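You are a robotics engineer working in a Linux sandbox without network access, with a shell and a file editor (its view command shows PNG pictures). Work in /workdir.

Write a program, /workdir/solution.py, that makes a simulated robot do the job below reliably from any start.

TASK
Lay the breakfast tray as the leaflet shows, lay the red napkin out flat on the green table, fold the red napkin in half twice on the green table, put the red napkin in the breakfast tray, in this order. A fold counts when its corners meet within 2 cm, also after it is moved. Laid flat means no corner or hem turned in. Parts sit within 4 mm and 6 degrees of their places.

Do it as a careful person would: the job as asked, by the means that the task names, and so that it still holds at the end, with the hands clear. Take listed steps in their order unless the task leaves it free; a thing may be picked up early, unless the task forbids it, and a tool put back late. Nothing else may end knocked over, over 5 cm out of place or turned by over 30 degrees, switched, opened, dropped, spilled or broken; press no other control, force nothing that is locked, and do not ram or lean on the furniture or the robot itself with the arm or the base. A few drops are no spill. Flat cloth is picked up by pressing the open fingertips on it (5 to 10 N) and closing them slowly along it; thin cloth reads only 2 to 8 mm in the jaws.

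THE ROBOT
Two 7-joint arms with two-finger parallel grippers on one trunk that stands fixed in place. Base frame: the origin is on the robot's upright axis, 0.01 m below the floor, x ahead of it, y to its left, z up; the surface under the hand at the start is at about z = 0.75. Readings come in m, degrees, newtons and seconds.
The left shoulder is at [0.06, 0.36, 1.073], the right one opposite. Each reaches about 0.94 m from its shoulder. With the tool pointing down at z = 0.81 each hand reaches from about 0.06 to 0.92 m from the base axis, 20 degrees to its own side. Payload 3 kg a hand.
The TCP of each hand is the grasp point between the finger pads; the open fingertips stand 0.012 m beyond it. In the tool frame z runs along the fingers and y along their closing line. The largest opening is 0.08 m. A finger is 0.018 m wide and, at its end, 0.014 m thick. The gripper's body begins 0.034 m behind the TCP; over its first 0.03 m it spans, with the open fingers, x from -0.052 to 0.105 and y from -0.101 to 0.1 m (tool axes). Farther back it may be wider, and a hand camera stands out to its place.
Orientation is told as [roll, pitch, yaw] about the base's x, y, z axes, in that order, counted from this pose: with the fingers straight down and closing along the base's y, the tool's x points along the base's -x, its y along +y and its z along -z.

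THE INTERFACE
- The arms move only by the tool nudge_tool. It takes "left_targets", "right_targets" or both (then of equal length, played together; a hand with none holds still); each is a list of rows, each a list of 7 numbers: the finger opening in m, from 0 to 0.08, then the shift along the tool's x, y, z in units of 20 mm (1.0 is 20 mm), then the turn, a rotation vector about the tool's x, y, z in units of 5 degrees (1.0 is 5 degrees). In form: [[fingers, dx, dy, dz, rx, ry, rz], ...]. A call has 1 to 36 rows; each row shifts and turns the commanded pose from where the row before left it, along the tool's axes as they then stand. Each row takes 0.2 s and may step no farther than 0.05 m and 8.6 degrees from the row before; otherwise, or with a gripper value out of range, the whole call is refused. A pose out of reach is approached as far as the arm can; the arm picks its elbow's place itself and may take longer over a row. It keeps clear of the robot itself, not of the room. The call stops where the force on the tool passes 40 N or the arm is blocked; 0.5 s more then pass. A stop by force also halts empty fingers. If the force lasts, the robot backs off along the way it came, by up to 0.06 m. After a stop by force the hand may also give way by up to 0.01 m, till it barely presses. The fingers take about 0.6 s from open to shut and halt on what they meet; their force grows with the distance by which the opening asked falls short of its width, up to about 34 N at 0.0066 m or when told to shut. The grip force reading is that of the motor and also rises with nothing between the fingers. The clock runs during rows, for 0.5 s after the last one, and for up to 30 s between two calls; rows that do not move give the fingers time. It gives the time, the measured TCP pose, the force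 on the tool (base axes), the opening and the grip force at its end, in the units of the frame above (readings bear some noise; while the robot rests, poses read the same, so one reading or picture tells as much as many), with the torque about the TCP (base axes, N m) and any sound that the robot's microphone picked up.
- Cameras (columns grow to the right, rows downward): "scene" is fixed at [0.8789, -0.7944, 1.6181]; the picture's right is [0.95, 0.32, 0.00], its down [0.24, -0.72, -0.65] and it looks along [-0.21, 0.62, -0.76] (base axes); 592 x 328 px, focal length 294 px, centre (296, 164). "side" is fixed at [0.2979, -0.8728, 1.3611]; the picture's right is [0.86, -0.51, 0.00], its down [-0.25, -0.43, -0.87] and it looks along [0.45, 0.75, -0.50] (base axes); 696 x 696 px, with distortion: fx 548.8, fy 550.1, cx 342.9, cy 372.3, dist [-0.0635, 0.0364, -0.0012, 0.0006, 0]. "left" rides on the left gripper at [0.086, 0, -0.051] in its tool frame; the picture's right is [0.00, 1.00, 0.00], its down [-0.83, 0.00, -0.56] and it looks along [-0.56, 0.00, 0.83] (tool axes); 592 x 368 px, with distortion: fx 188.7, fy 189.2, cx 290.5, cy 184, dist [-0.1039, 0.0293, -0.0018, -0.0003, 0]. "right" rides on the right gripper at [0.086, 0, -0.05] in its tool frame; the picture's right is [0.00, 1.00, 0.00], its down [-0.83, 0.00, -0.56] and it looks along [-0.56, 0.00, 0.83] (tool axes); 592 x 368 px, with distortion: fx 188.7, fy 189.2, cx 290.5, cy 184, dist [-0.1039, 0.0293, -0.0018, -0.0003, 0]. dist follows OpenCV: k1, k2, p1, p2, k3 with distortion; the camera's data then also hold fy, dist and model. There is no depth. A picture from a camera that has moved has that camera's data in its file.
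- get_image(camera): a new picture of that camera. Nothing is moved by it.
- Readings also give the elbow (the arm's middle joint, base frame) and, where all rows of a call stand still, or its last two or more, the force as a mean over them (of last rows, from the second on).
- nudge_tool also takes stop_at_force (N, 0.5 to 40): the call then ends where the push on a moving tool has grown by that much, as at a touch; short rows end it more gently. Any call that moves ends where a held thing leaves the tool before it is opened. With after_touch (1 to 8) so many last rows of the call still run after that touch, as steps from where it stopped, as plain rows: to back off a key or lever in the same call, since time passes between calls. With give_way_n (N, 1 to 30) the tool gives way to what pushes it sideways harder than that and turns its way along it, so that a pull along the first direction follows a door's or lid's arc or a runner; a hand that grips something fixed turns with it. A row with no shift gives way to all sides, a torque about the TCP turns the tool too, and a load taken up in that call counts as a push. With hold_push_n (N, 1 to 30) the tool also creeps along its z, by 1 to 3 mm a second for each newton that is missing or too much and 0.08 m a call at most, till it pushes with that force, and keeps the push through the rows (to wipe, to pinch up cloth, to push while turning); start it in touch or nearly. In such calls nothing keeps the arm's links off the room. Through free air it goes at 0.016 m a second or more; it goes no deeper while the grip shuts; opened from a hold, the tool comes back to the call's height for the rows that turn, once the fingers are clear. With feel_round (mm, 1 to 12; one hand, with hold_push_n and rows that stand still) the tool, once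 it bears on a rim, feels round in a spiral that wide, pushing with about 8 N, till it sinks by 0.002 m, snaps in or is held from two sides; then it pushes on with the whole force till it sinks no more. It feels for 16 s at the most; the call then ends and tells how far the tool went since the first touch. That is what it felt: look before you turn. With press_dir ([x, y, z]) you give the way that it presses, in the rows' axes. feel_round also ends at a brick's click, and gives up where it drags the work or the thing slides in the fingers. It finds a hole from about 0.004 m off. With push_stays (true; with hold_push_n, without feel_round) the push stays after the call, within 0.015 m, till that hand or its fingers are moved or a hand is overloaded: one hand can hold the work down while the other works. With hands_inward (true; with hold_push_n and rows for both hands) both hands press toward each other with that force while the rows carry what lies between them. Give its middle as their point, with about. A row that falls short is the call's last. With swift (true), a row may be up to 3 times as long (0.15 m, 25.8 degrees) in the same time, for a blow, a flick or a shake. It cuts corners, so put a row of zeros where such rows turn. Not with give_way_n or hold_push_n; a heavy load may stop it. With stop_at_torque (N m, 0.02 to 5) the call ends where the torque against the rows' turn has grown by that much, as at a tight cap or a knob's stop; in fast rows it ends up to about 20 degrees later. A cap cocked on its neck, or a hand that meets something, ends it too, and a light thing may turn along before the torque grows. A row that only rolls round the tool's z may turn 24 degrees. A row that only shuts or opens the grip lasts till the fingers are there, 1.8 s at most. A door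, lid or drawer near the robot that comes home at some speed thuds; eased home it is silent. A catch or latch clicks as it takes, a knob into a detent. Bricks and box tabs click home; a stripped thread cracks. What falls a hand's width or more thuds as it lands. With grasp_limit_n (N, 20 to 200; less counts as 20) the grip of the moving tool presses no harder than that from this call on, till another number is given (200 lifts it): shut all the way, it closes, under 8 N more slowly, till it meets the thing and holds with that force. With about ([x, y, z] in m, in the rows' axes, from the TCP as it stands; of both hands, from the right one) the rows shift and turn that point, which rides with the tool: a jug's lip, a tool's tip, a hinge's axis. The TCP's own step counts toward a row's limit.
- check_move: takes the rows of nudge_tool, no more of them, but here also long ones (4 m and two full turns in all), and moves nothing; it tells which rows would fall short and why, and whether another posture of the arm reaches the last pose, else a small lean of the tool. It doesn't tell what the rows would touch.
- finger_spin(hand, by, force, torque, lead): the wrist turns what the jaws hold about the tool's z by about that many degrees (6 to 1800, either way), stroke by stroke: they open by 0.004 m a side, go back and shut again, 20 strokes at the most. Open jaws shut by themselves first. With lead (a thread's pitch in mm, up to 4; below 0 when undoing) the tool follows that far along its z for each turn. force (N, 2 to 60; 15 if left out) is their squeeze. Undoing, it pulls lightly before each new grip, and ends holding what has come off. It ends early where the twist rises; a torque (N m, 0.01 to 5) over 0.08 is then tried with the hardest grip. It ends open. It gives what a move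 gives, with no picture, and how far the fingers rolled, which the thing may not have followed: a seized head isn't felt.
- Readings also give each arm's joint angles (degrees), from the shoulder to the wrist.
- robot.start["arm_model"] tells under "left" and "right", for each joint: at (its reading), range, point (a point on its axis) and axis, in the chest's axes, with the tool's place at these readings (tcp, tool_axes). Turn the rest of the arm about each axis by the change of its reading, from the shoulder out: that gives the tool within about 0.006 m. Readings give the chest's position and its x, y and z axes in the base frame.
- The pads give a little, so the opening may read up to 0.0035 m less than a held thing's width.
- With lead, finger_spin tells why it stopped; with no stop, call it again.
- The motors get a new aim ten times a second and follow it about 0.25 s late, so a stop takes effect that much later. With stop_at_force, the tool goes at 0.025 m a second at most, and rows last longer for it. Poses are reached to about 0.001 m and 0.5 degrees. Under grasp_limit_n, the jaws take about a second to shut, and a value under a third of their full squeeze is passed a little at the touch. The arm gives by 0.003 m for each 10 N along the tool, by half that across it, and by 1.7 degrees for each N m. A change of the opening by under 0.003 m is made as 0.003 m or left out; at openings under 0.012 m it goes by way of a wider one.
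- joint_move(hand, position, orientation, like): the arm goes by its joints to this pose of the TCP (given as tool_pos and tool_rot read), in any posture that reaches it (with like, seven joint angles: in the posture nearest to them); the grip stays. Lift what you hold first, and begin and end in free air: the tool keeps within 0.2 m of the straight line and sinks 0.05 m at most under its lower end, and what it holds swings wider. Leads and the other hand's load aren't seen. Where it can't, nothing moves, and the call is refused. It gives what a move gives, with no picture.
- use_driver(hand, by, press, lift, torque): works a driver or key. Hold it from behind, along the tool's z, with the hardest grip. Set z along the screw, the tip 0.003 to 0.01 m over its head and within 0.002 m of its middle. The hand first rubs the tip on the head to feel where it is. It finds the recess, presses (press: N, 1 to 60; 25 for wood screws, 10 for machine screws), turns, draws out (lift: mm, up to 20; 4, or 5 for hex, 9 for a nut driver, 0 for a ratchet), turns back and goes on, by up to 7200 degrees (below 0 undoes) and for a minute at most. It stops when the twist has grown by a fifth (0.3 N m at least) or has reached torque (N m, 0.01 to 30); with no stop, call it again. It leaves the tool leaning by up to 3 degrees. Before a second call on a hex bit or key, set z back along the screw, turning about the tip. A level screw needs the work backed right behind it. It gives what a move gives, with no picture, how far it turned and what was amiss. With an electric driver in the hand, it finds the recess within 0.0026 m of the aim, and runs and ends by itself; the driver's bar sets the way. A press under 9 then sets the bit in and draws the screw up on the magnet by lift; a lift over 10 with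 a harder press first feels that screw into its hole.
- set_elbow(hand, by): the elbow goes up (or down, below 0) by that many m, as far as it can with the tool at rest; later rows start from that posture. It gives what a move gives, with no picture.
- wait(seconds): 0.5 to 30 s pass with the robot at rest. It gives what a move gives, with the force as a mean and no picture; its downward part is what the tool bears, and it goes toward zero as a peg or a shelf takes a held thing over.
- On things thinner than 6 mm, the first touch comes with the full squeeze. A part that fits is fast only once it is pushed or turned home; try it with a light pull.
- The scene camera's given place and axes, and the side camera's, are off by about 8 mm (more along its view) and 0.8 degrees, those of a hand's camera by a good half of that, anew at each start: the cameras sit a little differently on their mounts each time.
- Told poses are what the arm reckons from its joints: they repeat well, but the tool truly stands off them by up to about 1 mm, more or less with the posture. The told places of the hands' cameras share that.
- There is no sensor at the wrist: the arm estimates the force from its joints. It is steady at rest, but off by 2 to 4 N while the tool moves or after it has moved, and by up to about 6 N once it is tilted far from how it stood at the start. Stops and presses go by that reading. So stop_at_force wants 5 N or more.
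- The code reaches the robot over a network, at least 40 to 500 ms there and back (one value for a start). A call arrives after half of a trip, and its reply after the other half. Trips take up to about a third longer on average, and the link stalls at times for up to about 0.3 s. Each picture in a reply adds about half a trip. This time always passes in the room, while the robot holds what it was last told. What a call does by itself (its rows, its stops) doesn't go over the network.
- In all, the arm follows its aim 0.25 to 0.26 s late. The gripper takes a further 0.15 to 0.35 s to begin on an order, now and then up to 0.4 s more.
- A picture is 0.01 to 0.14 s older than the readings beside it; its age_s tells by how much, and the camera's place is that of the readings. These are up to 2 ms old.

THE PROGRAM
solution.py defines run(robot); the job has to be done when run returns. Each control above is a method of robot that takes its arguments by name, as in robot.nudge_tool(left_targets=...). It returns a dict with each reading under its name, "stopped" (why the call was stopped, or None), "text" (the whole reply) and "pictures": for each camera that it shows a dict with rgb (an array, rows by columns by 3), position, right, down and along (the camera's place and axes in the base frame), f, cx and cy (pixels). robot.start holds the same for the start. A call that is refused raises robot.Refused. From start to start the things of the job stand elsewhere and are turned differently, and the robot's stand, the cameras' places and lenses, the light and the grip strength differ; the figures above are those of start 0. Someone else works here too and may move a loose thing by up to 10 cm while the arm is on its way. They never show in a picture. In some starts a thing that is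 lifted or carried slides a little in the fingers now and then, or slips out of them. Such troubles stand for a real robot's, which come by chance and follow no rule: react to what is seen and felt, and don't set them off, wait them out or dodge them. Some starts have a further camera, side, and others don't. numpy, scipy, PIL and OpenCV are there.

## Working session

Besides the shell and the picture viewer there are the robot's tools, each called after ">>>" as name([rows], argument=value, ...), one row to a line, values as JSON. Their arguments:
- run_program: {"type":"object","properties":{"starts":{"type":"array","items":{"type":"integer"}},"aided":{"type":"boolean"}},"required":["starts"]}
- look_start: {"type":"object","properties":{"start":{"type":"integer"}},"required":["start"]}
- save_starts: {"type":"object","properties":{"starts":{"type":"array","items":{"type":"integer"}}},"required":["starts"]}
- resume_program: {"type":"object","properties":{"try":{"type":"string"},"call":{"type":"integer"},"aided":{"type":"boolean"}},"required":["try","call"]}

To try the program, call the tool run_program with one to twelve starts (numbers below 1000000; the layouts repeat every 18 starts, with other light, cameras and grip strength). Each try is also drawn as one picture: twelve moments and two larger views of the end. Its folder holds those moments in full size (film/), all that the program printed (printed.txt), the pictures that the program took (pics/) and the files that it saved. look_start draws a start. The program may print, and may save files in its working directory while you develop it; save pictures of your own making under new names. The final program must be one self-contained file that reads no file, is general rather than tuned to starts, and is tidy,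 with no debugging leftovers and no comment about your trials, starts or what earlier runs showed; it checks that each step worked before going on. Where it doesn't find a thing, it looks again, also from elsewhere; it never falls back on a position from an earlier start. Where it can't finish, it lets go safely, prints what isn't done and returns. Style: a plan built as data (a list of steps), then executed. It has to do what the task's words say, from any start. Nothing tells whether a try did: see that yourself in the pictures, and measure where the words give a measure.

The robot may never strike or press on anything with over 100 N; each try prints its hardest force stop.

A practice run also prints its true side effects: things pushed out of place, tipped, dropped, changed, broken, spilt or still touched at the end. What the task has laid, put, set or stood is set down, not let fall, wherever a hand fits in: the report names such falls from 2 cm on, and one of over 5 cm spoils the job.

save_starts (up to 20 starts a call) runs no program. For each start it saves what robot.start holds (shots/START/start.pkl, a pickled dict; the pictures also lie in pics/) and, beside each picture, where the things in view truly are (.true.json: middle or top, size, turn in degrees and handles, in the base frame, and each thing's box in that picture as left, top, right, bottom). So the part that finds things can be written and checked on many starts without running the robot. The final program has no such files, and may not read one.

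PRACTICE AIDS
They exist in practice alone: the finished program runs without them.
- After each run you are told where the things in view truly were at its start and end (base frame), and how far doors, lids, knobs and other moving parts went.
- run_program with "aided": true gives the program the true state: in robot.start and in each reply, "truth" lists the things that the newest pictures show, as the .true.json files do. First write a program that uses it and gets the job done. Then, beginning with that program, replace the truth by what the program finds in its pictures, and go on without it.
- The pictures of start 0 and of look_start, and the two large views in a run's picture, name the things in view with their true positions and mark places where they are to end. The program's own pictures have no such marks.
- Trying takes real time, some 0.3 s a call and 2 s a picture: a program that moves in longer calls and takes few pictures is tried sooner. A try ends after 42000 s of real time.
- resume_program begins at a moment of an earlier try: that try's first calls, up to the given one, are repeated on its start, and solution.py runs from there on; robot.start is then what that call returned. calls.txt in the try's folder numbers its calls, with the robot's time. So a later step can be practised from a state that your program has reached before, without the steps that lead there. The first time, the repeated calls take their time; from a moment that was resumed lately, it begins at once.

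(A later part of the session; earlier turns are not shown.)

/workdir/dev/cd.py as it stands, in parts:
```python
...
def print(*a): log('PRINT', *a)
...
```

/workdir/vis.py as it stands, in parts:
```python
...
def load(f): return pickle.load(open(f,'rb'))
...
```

```bash
cd /workdir && grep -E "TS|T5|T9|PRINT|!|Trace" runs/154_start7/log.txt | cut -c1-220; cat dev/r7.py; cat src/85_lift.py
```

```text
[63 725s] step_at ('TS', np.float64(7.6), [0.6445, 0.1949, 0.7506], np.float64(-174.8))
[66 734s] step_at ('TS', np.float64(5.6), [0.6553, -0.1691, 0.7506], np.float64(95.2))
[66 734s] T5 CHECK 1 True [185 377 183 364] 4 [5 4 4 1] [[350, 187], [165, 191], [163, -186], [347, -177]] [351, 361, 7, 11, 357, 367]
[67 736s]   ! set_elbow ['left hand out of reach, approached as far as the arm can: row 1']
[137 876s] step_at ('TS', np.float64(3.2), [0.6436, 0.1091, 0.7506], np.float64(-176.4))
[137 876s] T5 CHECK 2 True [185 185 189 189] 1 [2 4 5 8] [[345, 101], [161, 90], [171, -94], [360, -87]] [6, 8, 6, 3, 7, 7]
[154 915s]   ! nudge_tool ['stopped in row 3 (right hand): the force on the tool passed its limit at 40 N (the readings are from after the stop); the commanded pose is now the measured one']
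[172 957s] step_at ('TS', np.float64(7.0), [0.3909, -0.3739, 0.7566], np.float64(-88.1))
[172 957s] T5 CHECK 2 True [181 185 181 187] 2 [2 2 1 3] [[75, -372], [77, -553], [263, -554], [262, -373]] [5, 5, 7, 2, 5, 6]
[172 957s] T9 CYCLE [5, 5, 7, 2, 5, 6] [[-127, 88, 7], [-132, 89, 8], [-131, 89, 10], [-132, 94, 6]]
[172 957s] PRINT put the napkin in the tray: again
import resource
trace('put_napkin_in_tray', lambda r, b: ('T9 DONE', rel(), inframe(b.tray), resource.getrusage(0).ru_maxrss // 1000))
trace('slide_packet', lambda r, b, p, *g: ('T6', inframe(g[-1]), rel()))
trace('draw_over_rim', lambda r, b, s, g: ('T7', inframe(g), rel()))
trace('pull_taut', lambda r, b, e, l: (r, round(1e3 * l), rel()))
trace('turn_on_table', lambda r, b, s, t: ('TWIST', r, round(t)))
trace('hang_by_one_corner', before=lambda b, s: '')
trace('spread_napkin', lambda r, b: ('FLAT', nap(b)))
trace('hang_by_two_corners', before=lambda b, l, lane, d, taut: 'HANG2 %s %d' % ('calm' if taut else 'slack', round(lane[3])))
LIMIT = 5000
time_limit(LIMIT); retrace()
_fh = free_hands
def free_hands(b):
    _fh(b)
    if Spy.me.t > LIMIT + 50 or os.path.exists('/workdir/dev/STOP'): raise TimeUp
run = spied(run)
# ---------------------------------------------------------------- holding the napkin

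# How far from its shoulder a hand works: high over the table, down on it, and there with room to spare.
HIGH_RANGE, LOW_RANGE, EASY_RANGE = (0.27, 0.88), (0.38, 0.82), (0.39, 0.78)
ARMS_APART, LEAST_SPAN = 0.018, 0.19
CLOTH_READS, ONE_LAYER_READS, STALLED_READS = (0.001, 0.02), 0.00255, 0.008
SPLAY = 0.02
PINCH_PUSH, RESTING_PUSH = 9, 5

# A pinch's pose is that of the open fingers on the cloth. As they shut, the one on the tool's
# +y or -y side may keep its place: then still is 1 or -1, else 0. It reads within a range once it holds.
Pinch = namedtuple("Pinch", "pose gap still reads", defaults=[0, CLOTH_READS])
# How cloth is laid down: how long and wide it lies, how far the hands go while it sinks, how high they end,
# and how they are to stand about its middle when they take it next.
Drape = namedtuple("Drape", "length width run height next_stances")


def face_to_face(distance, yaw):
    """The stance of two hands that face each other, the left one with this yaw."""
    return {hand: pose(-side * distance / 2 * heading(yaw), yaw + 90 - 90 * side) for hand, side in SIDE.items()}


def side_by_side(ahead):
    """The stance of two hands that hold a hem."""
    return {hand: pose([ahead, 0.14 * side, 0]) for hand, side in SIDE.items()}


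def find_lanes(bench, stance, drape, facings):
    """Places to end a lay in, each after how tight it is there for the cloth and for hands that stand like this.

    The roomiest come first; above a tightness of 1, something hardly fits.
    """
    def off(mask):
        return chart.read(-chart.depth_in(mask), ends, 1)

    def least(margin, offsets):
        """For each end, the least that the margin comes to at these offsets from it."""
        cells = np.round(offsets @ bench.table[:3, :2] / (3 * chart.cell)).astype(int)
        shape = np.zeros([2 * abs(cells).max() + 1] * 2, np.uint8)
        shape[tuple(cells.T + abs(cells).max())] = 1
        return cv2.erode(margin.astype(np.float32), shape, borderType=cv2.BORDER_REPLICATE)

    chart = bench.chart
    bench.note_heights()
    ends = chart.point(np.moveaxis(np.indices(np.array(chart.bare.shape) // 3 + 20), 0, -1) * 3 - 30)
    on_table, off_wall = 1.5 * (bench.within_edges(ends) - 0.03), 2 * bench.before_wall(ends) - 0.02
    off_things, off_tall_things, off_leaflet = (off(bench.heights[0] > height) for height in (0.003, 0.03, 0.16))
    off_loose_things = off((bench.fixed > 0) & (chart.distance_to(bench.on_tray | bench.tall) > 0.03))
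    stations = [(stance, 0, LOW_RANGE, 0.02), (stance, drape.run, HIGH_RANGE, 0.08)]
    stations += [(poses, drape.length / 2 - 0.015, EASY_RANGE, 0.01) for poses in drape.next_stances]
    lanes = []
    for facing in facings:
        lane, forward = level_frame([0, 0, 0], facing), level_frame([0, 0, 0], wrapped(facing, 0, 180))
        across = (-drape.width / 2, drape.width / 2)
        lying, swept = (placed(lane, box((0.015 - length, 0.015), across, (0, 0), 0.03))
                        for length in (drape.length, drape.run + 0.03))
        margins = [least(on_table, lying), least(off_things, lying) - 0.01, least(off_loose_things, swept) - 0.025,
                   least(off_tall_things, swept) + 0.02]
        for (poses, back, (near, far), leeway), hand in product(stations, HANDS):
            if hand in poses:
                tool = level_frame(-back * heading(facing)) @ forward @ tool_frame(poses[hand])
                stretch = norm((ends + tool[:3, 3] - bench.arms.shoulder[hand])[..., :2])
                body = placed(tool, HAND_BODY)
                wrist = placed(level_frame(tool[:3, 3], -20 * SIDE[hand]) @ MIRROR[hand], UNDER_WRIST)
                margins += [stretch - near, 1.5 * (far - stretch), least(off_tall_things, body) + leeway,
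                            least(off_leaflet, wrist) + 2 * leeway - 0.03, least(off_wall, body)]
        tightness = np.exp(-np.array(margins) / 0.015).sum(axis=0)
        tightness += 6 * (ends[..., 1] - drape.length / 2 * lane[1, 0]) ** 2
        for _ in range(3):
            end = ends.reshape(-1, 3)[tightness.argmin()]
            lane = np.r_[end[:2], drape.height, facing]
            middle = level_frame(end - (drape.length / 2 - 0.015) * heading(facing)) @ forward
            gaps = [bench.arms.gap_between({hand: carried(p, middle) for hand, p in poses.items()})
                    for poses in (stance, *drape.next_stances) if len(poses) == 2]
            lanes.append((tightness.min() + np.exp((ARMS_APART - np.array(gaps)) / 0.01).sum(), lane))
            tightness[norm(ends - end) < 0.025] = np.inf
    return sorted(lanes, key=lambda option: option[0])


def ways_to_lay(bench, stance, drape, facings):
    """Lanes with their drapes, the best first. A long run is worth some tightness: it opens curled corners."""
    drapes = [(cost, drape._replace(run=drape.length + more)) for cost, more in ((0, 0.13), (0.5, 0.08), (1.5, 0.03))]
    options = [(tightness + cost, lane, drape) for cost, drape in drapes
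               for tightness, lane in find_lanes(bench, stance, drape, facings)]
    return [option[1:] for option in sorted(options, key=lambda option: option[0])]


def behind(place, back, height):
    return np.r_[place[:2] - back * heading(place[3])[:2], height, place[3:]]


def descent(lane, drape):
    """The places that the hands pass as they lay cloth down in this lane."""
    return [behind(lane, drape.run, drape.length + 0.025), behind(lane, drape.run - 0.01, drape.length + 0.003),
            behind(lane, drape.length - 0.03, drape.length - 0.04), behind(lane, 0.02, drape.height + 0.005), lane]


class Lift:
    """Pinches that are led as one. A place tells where their middle is: [x, y, height, heading]."""

    def __init__(self, bench, pinches, facing):
        self.bench, self.arms, self.pinches = bench, bench.arms, pinches
        poses = {hand: p + np.r_[still * gap / 2 * heading(p[5] + 90), 0, 0, 0]
                 for hand, (p, gap, still, _) in pinches.items()}
        middle = np.mean([p[:3] for p in poses.values()], axis=0)
        self.place = np.r_[middle - UP * bench.top, facing]
        self.offsets = {hand: carried(p, inverse(level_frame(middle, facing))) for hand, p in poses.items()}
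        self.way_in = {hand: [raised(pinch.pose, 0.1), pinch.pose] for hand, pinch in pinches.items()}

    def stance(self):
        """The hands' poses about their middle when they stand side by side."""
        about_turn = level_frame([0, 0, 0], self.place[3] - wrapped(self.place[3], 0, 180))
        return {hand: carried(p, about_turn) for hand, p in self.offsets.items()}

    def poses(self, place):
        motion = level_frame(place[:3] + UP * self.bench.top, place[3])
        poses = {hand: carried(p, motion) for hand, p in self.offsets.items()}
        return {hand: self.bench.reaching(hand, p[:3], p[5]) for hand, p in poses.items()}

    def paths(self, *places):
        stops = [self.place, *places]
        passed = [self.poses(place) for a, b in zip(stops, stops[1:])
                  for place in np.linspace(a, b, int(max(norm((b - a)[:3]) / 0.1, abs(b - a)[3] / 12)) + 2)[1:]]
        return {hand: [poses[hand] for poses in passed] for hand in self.offsets}

    def lead(self, *places, speed=0.12, **options):
        self.arms.move(self.paths(*places), speed, **options)
        self.place = places[-1]

    def fits(self, *places):
        """Whether the hands have room and the arms keep clear of each other on the way through these places."""
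        paths = self.paths(*places)
        passed = [dict(zip(paths, poses)) for poses in zip(*paths.values())]
        return (all(self.bench.room(hand, p) > -0.008 for poses in passed for hand, p in poses.items())
                and all(len(poses) == 1 or self.arms.gap_between(poses) > ARMS_APART for poses in passed))

    def can_pass(self, *places):
        """Whether the robot, too, finds that way possible from the posture that it has now."""
        return self.fits(*places) and self.arms.can_follow({hand: self.way_in[hand] + path
                                                            for hand, path in self.paths(*places).items()})

    def touch_down(self):
        self.arms.follow({hand: [at_height(self.arms.aim[hand], self.bench.top + FINGERTIP + 0.005)]
                          for hand in self.pinches}, 0.025, stop_at_force=7)

    def get_ready(self, posture):
        """High above the table, turn the hands as the pinches need them and park an idle one.

        Close to its shoulder, an arm presses steadily only with the elbow out.
        """
        bench, arms = self.bench, self.arms
        arms.move({hand: [bench.reaching(hand, arms.aim[hand][:3], self.pinches[hand].pose[5])
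                          if hand in self.pinches else bench.parked(hand)] for hand in HANDS})
        for hand, pinch in self.pinches.items():
            arms.set_elbow(hand, posture if norm(arms.outward(hand, pinch.pose)) > 0.42 else ELBOW_OUT)

    def approach(self):
        """Set the open fingertips on the cloth."""
        self.arms.gap.update({hand: pinch.gap for hand, pinch in self.pinches.items()})
        self.bench.travel({hand: raised(pinch.pose, 0.04) for hand, pinch in self.pinches.items()})
        self.touch_down()

    def bear_down(self):
        self.slide_fingers({hand: pinch.gap for hand, pinch in self.pinches.items()}, 1, 6, hold_push_n=RESTING_PUSH)

    def press_and_slide(self, motions):
        """Set the fingertips on the cloth and take it along as each hand goes through its level motions."""
        arms = self.arms
        self.approach()
        self.bear_down()
        arms.follow({hand: [carried(arms.aim[hand], motion) for motion in way] for hand, way in motions.items()},
                    0.035, hold_push_n=RESTING_PUSH)
        self.rise()

    def slide_fingers(self, gaps, rows, pause, **options):
        """Bring the pressing fingertips to these openings; those that are to keep their place do so."""
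        slides = {hand: pinch.still * (self.arms.gap[hand] - gaps[hand]) / 2 for hand, pinch in self.pinches.items()}
        self.arms.jaws(gaps, rows, pause, slides, **options)

    def close(self):
        """Shut the pressing fingers gently; where they stall on a blunt ridge, squeeze it flat."""
        arms, shut = self.arms, dict.fromkeys(self.pinches, 0.0)
        self.slide_fingers(shut, 12, 7, hold_push_n=PINCH_PUSH, grasp_limit_n=SQUEEZE)
        stalled = {hand: 0.0 for hand in self.pinches if arms.opening(hand) > STALLED_READS}
        for squeeze in (200, SQUEEZE) if stalled else ():
            arms.jaws(stalled, 1, 5, grasp_limit_n=squeeze)
        self.rise(0.008, 0.02)

    def nip(self):
        """Shut the fingers just clear of the table, so that they take all layers alike by their edges."""
        self.bear_down()
        self.rise(0.0025, 0.02)
        self.arms.jaws(dict.fromkeys(self.pinches, 0.0), 12, grasp_limit_n=SQUEEZE)
        self.rise(0.008, 0.02)

    def take(self, closing=close):
        """Press the open fingertips on the cloth, close them slowly along it and make sure that they hold it."""
        bench = self.bench
        earlier, bench.tried = bench.tried, bench.tried + [pinch.pose for pinch in self.pinches.values()]
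        self.approach()
        closing(self)
        self.way_in = {hand: [] for hand in self.pinches}
        missed = [pinch.pose for hand, pinch in self.pinches.items()
                  if not pinch.reads[0] < self.arms.opening(hand) < pinch.reads[1]]
        if missed:
            bench.tried = earlier + missed
            self.unpinch()
            self.rise()
            raise Setback("the fingers did not catch the napkin")

    def check(self):
        if min(self.arms.opening(hand) for hand in self.pinches) < CLOTH_READS[0]:
            raise Setback("the napkin slipped from the fingers")

    def shake(self, stroke):
        arms = self.arms
        arms.move({hand: [arms.aim[hand] + np.r_[stroke, 0, 0, 0], arms.aim[hand]] * 2 for hand in self.pinches},
                  0.74, swift=True)
        arms.rest(0.7)
        arms.aim.update({hand: arms.measured(hand) for hand in self.pinches})

    def span(self):
        return norm((self.offsets["left"] - self.offsets["right"])[:2])

    def set_apart(self, span):
        for p in self.offsets.values():
            p[:2] = 0, np.sign(p[1]) * span / 2

    def stretch(self):
        """Move the hands apart till the cloth between them is taut, then ease it a little."""
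        least = self.span()
        self.set_apart(max(least, 0.4))
        self.arms.follow(self.paths(self.place), 0.008, stop_at_force=5)
        self.set_apart(max(least, norm((self.arms.measured("left") - self.arms.measured("right"))[:3]) - 0.012))
        self.lead(self.place)

    def lay(self, lane, drape, speed):
        """Let the hanging hem graze the table, then sink while going ahead, so that the cloth trails out flat."""
        start, *onward = descent(lane, drape)
        self.bench.napkin = at_height(behind(lane, drape.length / 2, 0)[:3], self.bench.top)
        self.lead(start, speed=0.2)
        self.arms.rest(1.5)
        self.lead(*onward, speed=speed)

    def unpinch(self):
        """Loosen the fingers, then open them while they press, which smooths their pleat out."""
        self.touch_down()
        self.arms.jaws(dict.fromkeys(self.pinches, 0.012), 2)
        self.slide_fingers({hand: pinch.gap for hand, pinch in self.pinches.items()}, 10, 5, hold_push_n=RESTING_PUSH)

    def let_go_of_hem(self):
        """Land moving back and inward, which splays the drooping corners; then open, and draw the slack out."""
        spare = min(self.arms.gap_between(self.poses(self.place)) - ARMS_APART, self.span() - LEAST_SPAN)
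        self.set_apart(self.span() - np.clip(spare, 0, 2 * SPLAY))
        self.lead(behind(self.place, SPLAY, FINGERTIP + 0.01), speed=0.05)
        self.unpinch()
        lane = level_frame([0, 0, 0], self.place[3])
        pulls = {hand: placed(lane, [2 * SPLAY, np.sign(p[1]) * SPLAY, 0]) for hand, p in self.offsets.items()}
        self.arms.follow({hand: [self.arms.aim[hand] + np.r_[pull, 0, 0, 0]] for hand, pull in pulls.items()}, 0.03,
                         hold_push_n=RESTING_PUSH)

    def push_over(self):
        """Open the fingers and lay the ridge that stood between them over to the front."""
        self.arms.jaws(dict.fromkeys(self.pinches, 0.03), 3)
        self.arms.follow(self.paths(behind(self.place, -0.04, 0.03)), 0.06)
        self.rise()

    def rise(self, height=0.06, speed=0.08):
        self.arms.follow({hand: [raised(self.arms.aim[hand], height)] for hand in self.pinches}, speed)
```

```bash
cd /workdir && cat src/90_napkin.py
```

```text
# ---------------------------------------------------------------- spreading the napkin

NARROW_GAP, WIDE_GAP = 0.048, 0.066
ALMOST_OPEN = 0.85
BY_A_HEM = Drape(0.36, 0.37, 0.39, 0.04, [face_to_face(0.33, -90), side_by_side(-0.165), side_by_side(0.165)])
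BY_A_DIAGONAL = Drape(0.29, 0.48, 0.32, 0.05, [])
BY_A_CORNER = Drape(0.46, 0.2, 0.47, 0.03, [])
SHAKING_HEIGHT = 0.42


def hem_likeness(first, second):
    """How much two corners of the outline look like the ends of one hem, from 0 to 1."""
    ends = [a.squareness * (1 + 2 * np.exp(-(angle_between(a.sides, b.point - a.point).min() / 18) ** 2))
            for a, b in ((first, second), (second, first))]
    return (sum(ends) + 4 * np.exp(-((norm(first.point - second.point) - NAPKIN) / 0.13) ** 2)) / 10


def count_near(point, others):
    return sum(norm(p[:2] - point[:2]) < 0.09 for p in others)


def has_room(bench, hand, pinch):
    """Whether the hand gets to this pinch on the table or in the tray's bed, clear of other things."""
    tips = placed(tool_frame(pinch.pose), finger_points(pinch.gap))
    return (bench.room(hand, pinch.pose) > 0 and bench.within_edges(tips).min() > 0.002
            and bench.clearance(tips) > -TRAY_FLOOR - 0.004
            and norm(bench.arms.outward(hand, pinch.pose)) > LOW_RANGE[0] - 0.03)


def corner_pinches(bench, sheet, hand, corner, toward, turn):
    """The pinches of a corner after which the hand can turn that much, each with its cost, the best first.

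    Narrow jaws take the top layer alone. They open wider where they close aslant to the weave or have missed.
    """
    side = min(corner.sides, key=lambda direction: angle_between(direction, toward))
    options = []
    for askew in range(0, 360, 15):
        gap = min(NARROW_GAP + 0.006 * (count_near(corner.point, bench.tried) + (20 < askew % 90 < 70)), WIDE_GAP)
        yaw = wrapped(bearing(side) + 90 + askew, MIDDLE_YAW[hand])
        site = sheet.pinch_site(corner.point, yaw, gap) if abs(yaw + turn - MIDDLE_YAW[hand]) < 115 else None
        if site is None:
            continue
        still = np.sign((site - corner.point) @ heading(yaw + 90))
        pinch = Pinch(bench.reaching(hand, at_height(site, bench.top + FINGERTIP), yaw), gap, still)
        costs = [0.04 * (askew % 180 > 0 and corner.squareness > SQUARE_ENOUGH / 2), abs(wrapped(askew, 0, 180)) / 2000,
                 norm(site - corner.point), 2 * max(EASY_RANGE[0] - norm(bench.arms.outward(hand, site)), 0),
                 abs(yaw + turn) / 20000, abs(pinch.pose[4]) / 600, 0.02 * bench.times_tried(pinch.pose)]
        if has_room(bench, hand, pinch):
            options.append((sum(costs), pinch))
    return sorted(options, key=lambda option: option[0])


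def promise(bench, pair):
    """How well a lift by these two corners should go, given what has been tried."""
    return hem_likeness(*pair) - 0.06 * sum(count_near(corner.point, bench.tried + bench.last_held) for corner in pair)


def lanes_for_hems(bench):
    """The best lanes for laying the napkin by a hem, away from the robot and toward it."""
    facings = bearing(bench.table[:, 0]) + np.arange(-30, 21, 10)
    return [find_lanes(bench, side_by_side(0), BY_A_HEM, facings + way)[0][1] for way in (0, 180)]


def slide_on_table(bench, sheet, motion):
    """Press on the napkin with both hands and take it through this level motion; tells whether they could."""
    turn = bearing(motion[:, 0])
    for askew in (0, -15, 15, -30, 30, -45, 45):
        presses = {}
        for hand, side in SIDE.items():
            outward = side * heading(90 - turn / 2 + askew)
            for distance in np.arange(0.06, 0.15, 0.01):
                press = Pinch(pose(sheet.middle + distance * outward + FINGERTIP * UP, bearing(-outward)), 0.02, 0)
                if (sheet.chart.read(sheet.depth, press.pose[:3]) > 0.028 and has_room(bench, hand, press)
                        and has_room(bench, hand, press._replace(pose=carried(press.pose, motion)))):
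                    presses[hand] = press
        if len(presses) < 2:
            continue
        hands = Lift(bench, presses, 0)
        start = hands.place
        goal = np.r_[placed(motion, start[:3]), turn]
        if hands.fits(start, goal):
            hands.get_ready(ELBOW_OUT)
            if hands.can_pass(start, goal):
                motions = [level_frame(place[:3], place[3]) @ level_frame(-start[:3])
                           for place in np.linspace(start, goal, 8)[1:]]
                hands.press_and_slide(dict.fromkeys(HANDS, motions))
                bench.napkin, bench.facing = placed(motion, sheet.middle), bench.facing + turn
                for poses in bench.tried, bench.last_held:
                    poses[:] = [carried(p, motion) for p in poses]
                return True
    return False


def turn_on_table(bench, sheet, turn):
    """Turn the napkin, on the way to where it has most room; tells whether the hands could."""
    shift = np.mean(lanes_for_hems(bench), axis=0)[:2] - sheet.middle[:2]
    goal = sheet.middle + np.r_[np.clip(shift, -0.06, 0.06), 0]
    return any(slide_on_table(bench, sheet, level_frame(goal, share * turn) @ level_frame(-sheet.middle))
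               for share in (1, 0.7))


def bring_hem_round(bench, sheet):
    """Turn the napkin till its most promising hem can be lifted; gives its outline.

    The far hem is laid with the longest run, so a near one goes there, too, once it has been laid in vain.
    """
    def turn_for(pair):
        across = np.cross(pair[0].point - pair[1].point, UP)
        turn = -bearing(across * np.sign(across @ (pair[0].point - sheet.middle)))
        in_vain = sheet.openness > ALMOST_OPEN and all(count_near(corner.point, bench.last_held) for corner in pair)
        return np.clip(turn, -80, 80) if 50 < abs(turn) <= (180 if in_vain else 130) else 0

    for _ in range(2):
        best = max(combinations(sheet.corners, 2), default=None,
                   key=lambda pair: promise(bench, pair) - 0.04 * bool(turn_for(pair)))
        if not (best and hem_likeness(*best) > 0.55 and turn_for(best) and turn_on_table(bench, sheet, turn_for(best))):
            break
        sheet = look_at_napkin(bench)
    return sheet


def lifts_by_two_corners(bench, sheet, turn_over):
    """Lifts by two corners of the outline that lie about side by side, the most promising first.

    The held hem leads, unless the napkin is to be turned over. A mere bundle is not laid close to the near edge.
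    """
    pairs = [(a, b) for a, b in product(sheet.corners, repeat=2)
             if norm(a.point - b.point) > 0.2 and abs(bearing(a.point - b.point) - 90) < 60]
    away, toward = lanes_for_hems(bench)
    for left, right in sorted(pairs, key=lambda pair: -promise(bench, pair))[:8]:
        ahead = bearing(left.point - right.point) - 90
        behind_hem = (sheet.middle - left.point) @ heading(ahead)
        taut = hem_likeness(left, right) > 0.6 and abs(norm(left.point - right.point) - NAPKIN) < 0.018
        is_near = behind_hem > (0.02 if bench.within_edges(toward[:3]) > 0.12 else 0.08)
        lane = toward if is_near != turn_over else away
        turn = wrapped(lane[3], 0, 180) - ahead
        options = product(corner_pinches(bench, sheet, "left", left, right.point - left.point, turn)[:12],
                          corner_pinches(bench, sheet, "right", right, left.point - right.point, turn)[:12])
        lifts = (Lift(bench, {"left": a, "right": b}, lane[3] - turn)
                 for (_, a), (_, b) in sorted(options, key=lambda pair: pair[0][0] + pair[1][0]))
        for lift in islice((lift for lift in lifts if lift.span() > LEAST_SPAN and lift.fits(lift.place)), 2):
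            length = NAPKIN + FINGERTIP - abs((lift.place[:3] - left.point) @ heading(ahead))
            drape = BY_A_HEM._replace(length=length, run=length)
            if lift.fits(*way_up(lift, lane), *descent(lane, drape)):
                yield lift, lane, drape, taut


def way_up(lift, lane):
    return behind(lift.place, 0, 0.3), behind(lane, 0.17, SHAKING_HEIGHT)


def hang_by_two_corners(bench, lift, lane, drape, taut):
    """Lift the napkin, shake it out unless it hangs taut, and lay it down with a long run if there is room for one."""
    lift.take()
    times = {hand: count_near(pinch.pose, bench.last_held) + 1 + (bench.arms.opening(hand) > ONE_LAYER_READS)
             for hand, pinch in lift.pinches.items()}
    lift.lead(*way_up(lift, lane), speed=0.2)
    span = lift.span()
    if not taut:
        lift.shake(-0.08 * UP)
        lift.check()
        lift.stretch()
        lift.shake(-0.09 * bench.table[:3, 0])
    hanging = BY_A_DIAGONAL if lift.span() + 2 * drape.length > 2.9 * NAPKIN else drape
    for way in ways_to_lay(bench, lift.stance(), hanging, [lane[3]]):
        if lift.can_pass(*descent(*way)):
            lane, drape = way
            break
    else:
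        lift.set_apart(span)
    lift.lay(behind(lane, SPLAY, drape.height), drape._replace(run=drape.run - SPLAY), 0.15)
    lift.let_go_of_hem()
    lift.rise()
    bench.tried, bench.last_held = [], [bench.arms.aim[hand] for hand in HANDS for _ in range(times[hand])]


def hang_by_one_corner(bench, sheet):
    """Lift the napkin by one point and lay it across the table at full length: its far tip is then a corner."""
    options = []
    for hand in HANDS:
        stance = {hand: pose([0, 0, 0], MIDDLE_YAW[hand])}
        tightness, lane = find_lanes(bench, stance, BY_A_CORNER, (-105, -90, -75, 75, 90, 105))[0]
        options += [(cost - 0.02 * corner.squareness + 0.05 * tightness, hand, pinch, lane) for corner in sheet.corners
                    for cost, pinch in corner_pinches(bench, sheet, hand, corner, sheet.middle - corner.point, 0)]
    if not options:
        raise Setback("no hand can take the napkin where it lies")
    _, hand, pinch, lane = min(options, key=lambda option: option[0])
    lift = Lift(bench, {hand: pinch}, lane[3] + pinch.pose[5] - MIDDLE_YAW[hand])
    lift.get_ready(ELBOW_UP)
    lift.take()
    lift.lead(behind(lift.place, 0, 0.3), behind(lane, 0.25, 0.53), speed=0.2)
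    lift.shake(-0.1 * UP)
    lift.check()
    lift.lay(lane, BY_A_CORNER, 0.17)
    lift.push_over()
    bench.tried, bench.last_held, bench.outcomes = [], [], []


def uncover(bench, part):
    """Lift the napkin off the part and lay it back toward its own middle."""
    sheet, hidden = Sheet(bench, bench.views), at_height(bench.parts[part][:3, 3], bench.top)
    away = unit(sheet.middle - hidden)
    beside = [Corner(hidden + distance * away, [away], 0) for distance in (0.08, 0.1, 0.12)]
    bench.note_heights()
    options = [(cost + norm(spot.point - hidden), hand, pinch) for spot, hand in product(beside, HANDS)
               for cost, pinch in corner_pinches(bench, sheet, hand, spot, away, 0)]
    if options:
        _, hand, pinch = min(options, key=lambda option: option[0])
        lift = Lift(bench, {hand: pinch._replace(still=0)}, bearing(away))
        lift.get_ready(ELBOW_UP)
        lift.take()
        lift.lead(behind(lift.place, 0, 0.12), behind(lift.place, -0.08, 0.12), behind(lift.place, -0.12, 0.05),
                  speed=0.06)
        lift.push_over()


def take_off_tray(bench, sheet):
    """Pinch the napkin in its middle, well away from the tray's rim, and bring it to the open table."""
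    goal = placed(folding_place(bench, FIRST_FOLD), [NAPKIN / 2 + 0.08, 0, 0])
    way = bearing(goal - sheet.middle)
    lift = Lift(bench, {"right": Pinch(pose(sheet.middle + UP * FINGERTIP, MIDDLE_YAW["right"]), WIDE_GAP)}, way)
    lift.get_ready(ELBOW_OUT)
    lift.take()
    end = np.r_[goal[:2], 0.05, way]
    lift.lead(behind(lift.place, -0.04, 0.15), behind(end, 0.15, 0.2), end, speed=0.08)
    lift.push_over()
    bench.napkin = goal


def shake_out(bench, sheet):
    """Lift the napkin by two corners, or by one where that isn't possible or has not opened it for long.

    If it has often come out almost flat, it is turned over: a corner that curls under then curls up.
    """
    if bench.chart.read(bench.on_tray, sheet.middle):
        return take_off_tray(bench, sheet)
    bench.outcomes.append(sheet.openness > ALMOST_OPEN)
    if len(bench.outcomes) < 10 or any(bench.outcomes[-10:]):
        sheet = bring_hem_round(bench, sheet)
        turn_over = bench.outcomes[-1] and sum(bench.outcomes) % 6 == 5
        for lift, lane, drape, taut in islice(lifts_by_two_corners(bench, sheet, turn_over), 5):
            lift.get_ready(ELBOW_UP)
            if lift.can_pass(*way_up(lift, lane), *descent(lane, drape)):
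                return hang_by_two_corners(bench, lift, lane, drape, taut)
    hang_by_one_corner(bench, sheet)


def pressing(bench, hand, point, inward, stroke):
    """Shut fingertips on the cloth, as near to the point as they can stand and then go outward by the stroke."""
    for inset, yaw in product(np.arange(0, 0.11, 0.015), (90, 45, 0)):
        site = at_height(point + inset * inward, bench.top + FINGERTIP)
        end = Pinch(bench.reaching(hand, site, bearing(bench.table[:, 0]) - SIDE[hand] * yaw), 0.0, 0)
        start = end._replace(pose=carried(end.pose, level_frame(stroke * inward)))
        if has_room(bench, hand, end) and has_room(bench, hand, start):
            return start
    return None


def pull_taut(bench, ends, slack):
    """Hold one end down and stroke this much slack out toward the other, which has more room; tells if it could."""
    off_things = bench.chart.distance_to(bench.fixed > 0)
    fixed, loose = sorted(ends, key=lambda end: min(bench.within_edges(end), bench.chart.read(off_things, end),
                                                    end[0] - EASY_RANGE[0] + 0.05))
    way = unit(loose - fixed)
    holder, stroker = HANDS if way[1] < 0 else HANDS[::-1]
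    presses = {holder: pressing(bench, holder, fixed + 0.03 * way, way, 0),
               stroker: pressing(bench, stroker, loose - max(0.015, 0.03 - slack) * way, -way, slack)}
    if any(press is None for press in presses.values()):
        return False
    hands = Lift(bench, presses, 0)
    hands.get_ready(ELBOW_OUT)
    if not hands.can_pass(hands.place):
        return False
    hands.press_and_slide({holder: [np.eye(4)], stroker: [level_frame(slack * way)]})
    return True


def smooth_out(bench):
    """Pull an almost open napkin along its shorter diagonal till it lies flat and square; gives its outline."""
    pulled = np.zeros(2)
    for pulls_left in range(4, -1, -1):
        sheet = look_at_napkin(bench)
        corners, _, tips, stray, bluntness = sheet.quadrangle(0)
        ends = corners if stray < 0.012 else tips
        diagonals = norm(ends[:2] - ends[2:])
        shorter = diagonals.argmin()
        slack = (diagonals.max() if is_flat(sheet) else DIAGONAL + 0.008) - diagonals[shorter]
        helps = (sheet.openness > ALMOST_OPEN and bluntness.max() < 0.02 and 0.007 < slack < 0.06
                 and abs(diagonals[shorter] - pulled[shorter]) > 0.003)
        if not (helps and pulls_left and pull_taut(bench, ends[shorter::2], slack)):
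            break
        pulled[shorter] = diagonals[shorter]
    return sheet


def spread_napkin(bench):
    """Hang the napkin from its corners, lay it down and smooth it, till it lies flat."""
    bench.map_table(bench.look_around(STANDPOINTS[0]))
    for _ in range(8):
        sheet = smooth_out(bench)
        leeway = np.interp(sum(bench.outcomes), (4, 10), (0, 0.004))
        if is_flat(sheet, leeway):
            bench.tried, bench.outcomes, bench.facing = [], [], bearing(bench.table[:, 0])
            return
        shake_out(bench, sheet)
    raise Setback("the napkin does not lie flat")
```

```bash
cd /workdir && awk '/^\[(14[0-9]|15[0-9]|16[0-2]) /' runs/154_start7/log.txt | cut -c1-200; tail -30 runs/154_start7/calls.txt | cut -c1-200 | head -18; python3 - <<'E'
import pickle,numpy as np
D=pickle.load(open('runs/154_start7/data.pkl','rb'))
for n,r in D['joints']:
    if 146<=n<=160: print(n,np.round(r['right_tool_pos'],4),r['right_tool_rot'],r['right_force'],r['right_joint angles'],r['right_finger_gap'])
E
```

```text
[140 881s] sheet [185 184 189 189] 1 ([[-9, 237, 1], [-7, 243, 2], [-5, 243, 4], [-3, 238, 0]], 0.26, 14)
[140 881s] packet_frame ('PACKET', [6, 8, 6, 3, 7, 7])
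[148 903s] slide_packet ('T6', [[-128, 1, 1], [-134, -1, 2], [-135, 0, 4], [-132, 4, 0]], [7, 8, 5, 2, 7, 7])
[150 906s] sheet [190 186 191 190] 2 ([[-196, 99, 1], [-199, 105, 2], [-197, 106, 4], [-193, 103, 0]], 0.27, 14)
[154 915s]   ! nudge_tool ['stopped in row 3 (right hand): the force on the tool passed its limit at 40 N (the readings are from after the stop); the commanded pose is now the measured one']
[157 922s] PINCH r gap 0.08 2.1 [-196, -139] yaw 93 lean 0 sw 24
[160 934s] draw_over_rim ('T7', [[-126, 26, 27], [-128, 24, 32], [-128, 24, 34], [-133, 27, 26]], [6, 8, 7, 2, 8, 10])
[162 937s] sheet [189 181 178 193] 7 ([[-170, -187, 27], [-172, -185, 32], [-172, -185, 34], [-168, -180, 26]], 0.25, 34)
[162 937s] packet_frame ('PACKET', [6, 8, 7, 2, 8, 10])
450 893.0 s nudge_tool
451 895.0 s nudge_tool
452 901.6 s nudge_tool
453 903.0 s nudge_tool
454 905.9 s nudge_tool
455 906.0 s get_image
456 909.2 s nudge_tool
457 911.6 s nudge_tool
458 913.6 s nudge_tool
459 914.9 s nudge_tool
460 915.7 s nudge_tool
461 921.5 s nudge_tool
462 922.5 s nudge_tool
463 929.7 s nudge_tool
464 932.4 s nudge_tool
465 933.8 s nudge_tool
466 936.7 s nudge_tool
467 936.8 s get_image
146 [0.5628 0.0067 0.7633] [0.0, -0.1, 39.1] [1.5, -1.8, 4.3] [-15.0, 64.1, 56.5, 103.8, -67.9, 54.1, 34.6] 0.0801
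147 [ 0.466  -0.167   0.7634] [0.0, -0.1, 80.8] [1.4, 1.0, 5.5] [-43.7, 49.6, 58.5, 137.4, -77.5, 41.6, -4.5] 0.0801
148 [ 0.4652 -0.1684  0.821 ] [-0.1, 0.0, 80.8] [0.3, -1.0, -3.1] [-52.0, 44.1, 69.4, 141.0, -68.2, 44.5, -9.8] 0.0801
149 [ 0.5014 -0.1281  0.9466] [0.0, 20.2, 47.6] [2.1, -0.5, -3.0] [-37.5, 34.4, 74.0, 118.5, -36.5, 77.9, 8.3] 0.0801
151 [ 0.5009 -0.1281  0.9468] [0.1, -0.2, 92.4] [0.3, -0.7, -2.3] [-57.7, 43.6, 89.0, 132.4, -52.4, 60.1, -28.5] 0.0801
152 [ 0.4675 -0.2782  0.7987] [0.0, 0.1, 92.5] [0.4, 0.2, -0.9] [-69.6, 48.4, 69.0, 145.2, -77.2, 45.8, -30.2] 0.0801
153 [ 0.4682 -0.2779  0.7639] [0.0, 0.1, 92.5] [1.0, -0.9, -2.2] [-64.2, 51.1, 61.9, 142.8, -82.8, 43.9, -27.1] 0.0801
154 [ 0.4681 -0.2778  0.7611] [0.0, 0.1, 92.5] [2.1, -1.3, -1.5] [-63.8, 51.4, 61.3, 142.5, -83.2, 43.8, -26.8] 0.0801
155 [ 0.4679 -0.278   0.7631] [0.0, 0.1, 92.5] [0.8, 0.5, -2.0] [-64.0, 51.1, 61.7, 142.7, -82.9, 43.8, -27.0] 0.0801
156 [ 0.468  -0.278   0.7631] [0.0, 0.1, 92.5] [0.9, 0.5, -1.6] [-64.0, 51.1, 61.7, 142.7, -82.9, 43.8, -27.0] 0.0021
157 [ 0.4681 -0.2785  0.7714] [0.0, 0.2, 92.5] [0.3, 0.2, -1.3] [-65.2, 50.1, 63.1, 143.4, -81.4, 44.0, -27.9] 0.0021
158 [ 0.4808 -0.5549  0.7774] [0.0, 0.1, 92.5] [1.5, 0.8, -2.1] [-95.1, 50.7, 61.5, 135.8, -75.6, 44.7, -68.1] 0.0021
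159 [ 0.4808 -0.5556  0.777 ] [0.0, 0.2, 92.5] [1.3, 1.0, -2.8] [-95.1, 50.7, 61.5, 135.8, -75.6, 44.7, -68.2] 0.0801
160 [ 0.4808 -0.556   0.8366] [0.0, 0.2, 92.5] [1.2, -1.4, -2.4] [-102.8, 45.7, 72.3, 138.6, -66.6, 48.2, -72.9] 0.0801
```

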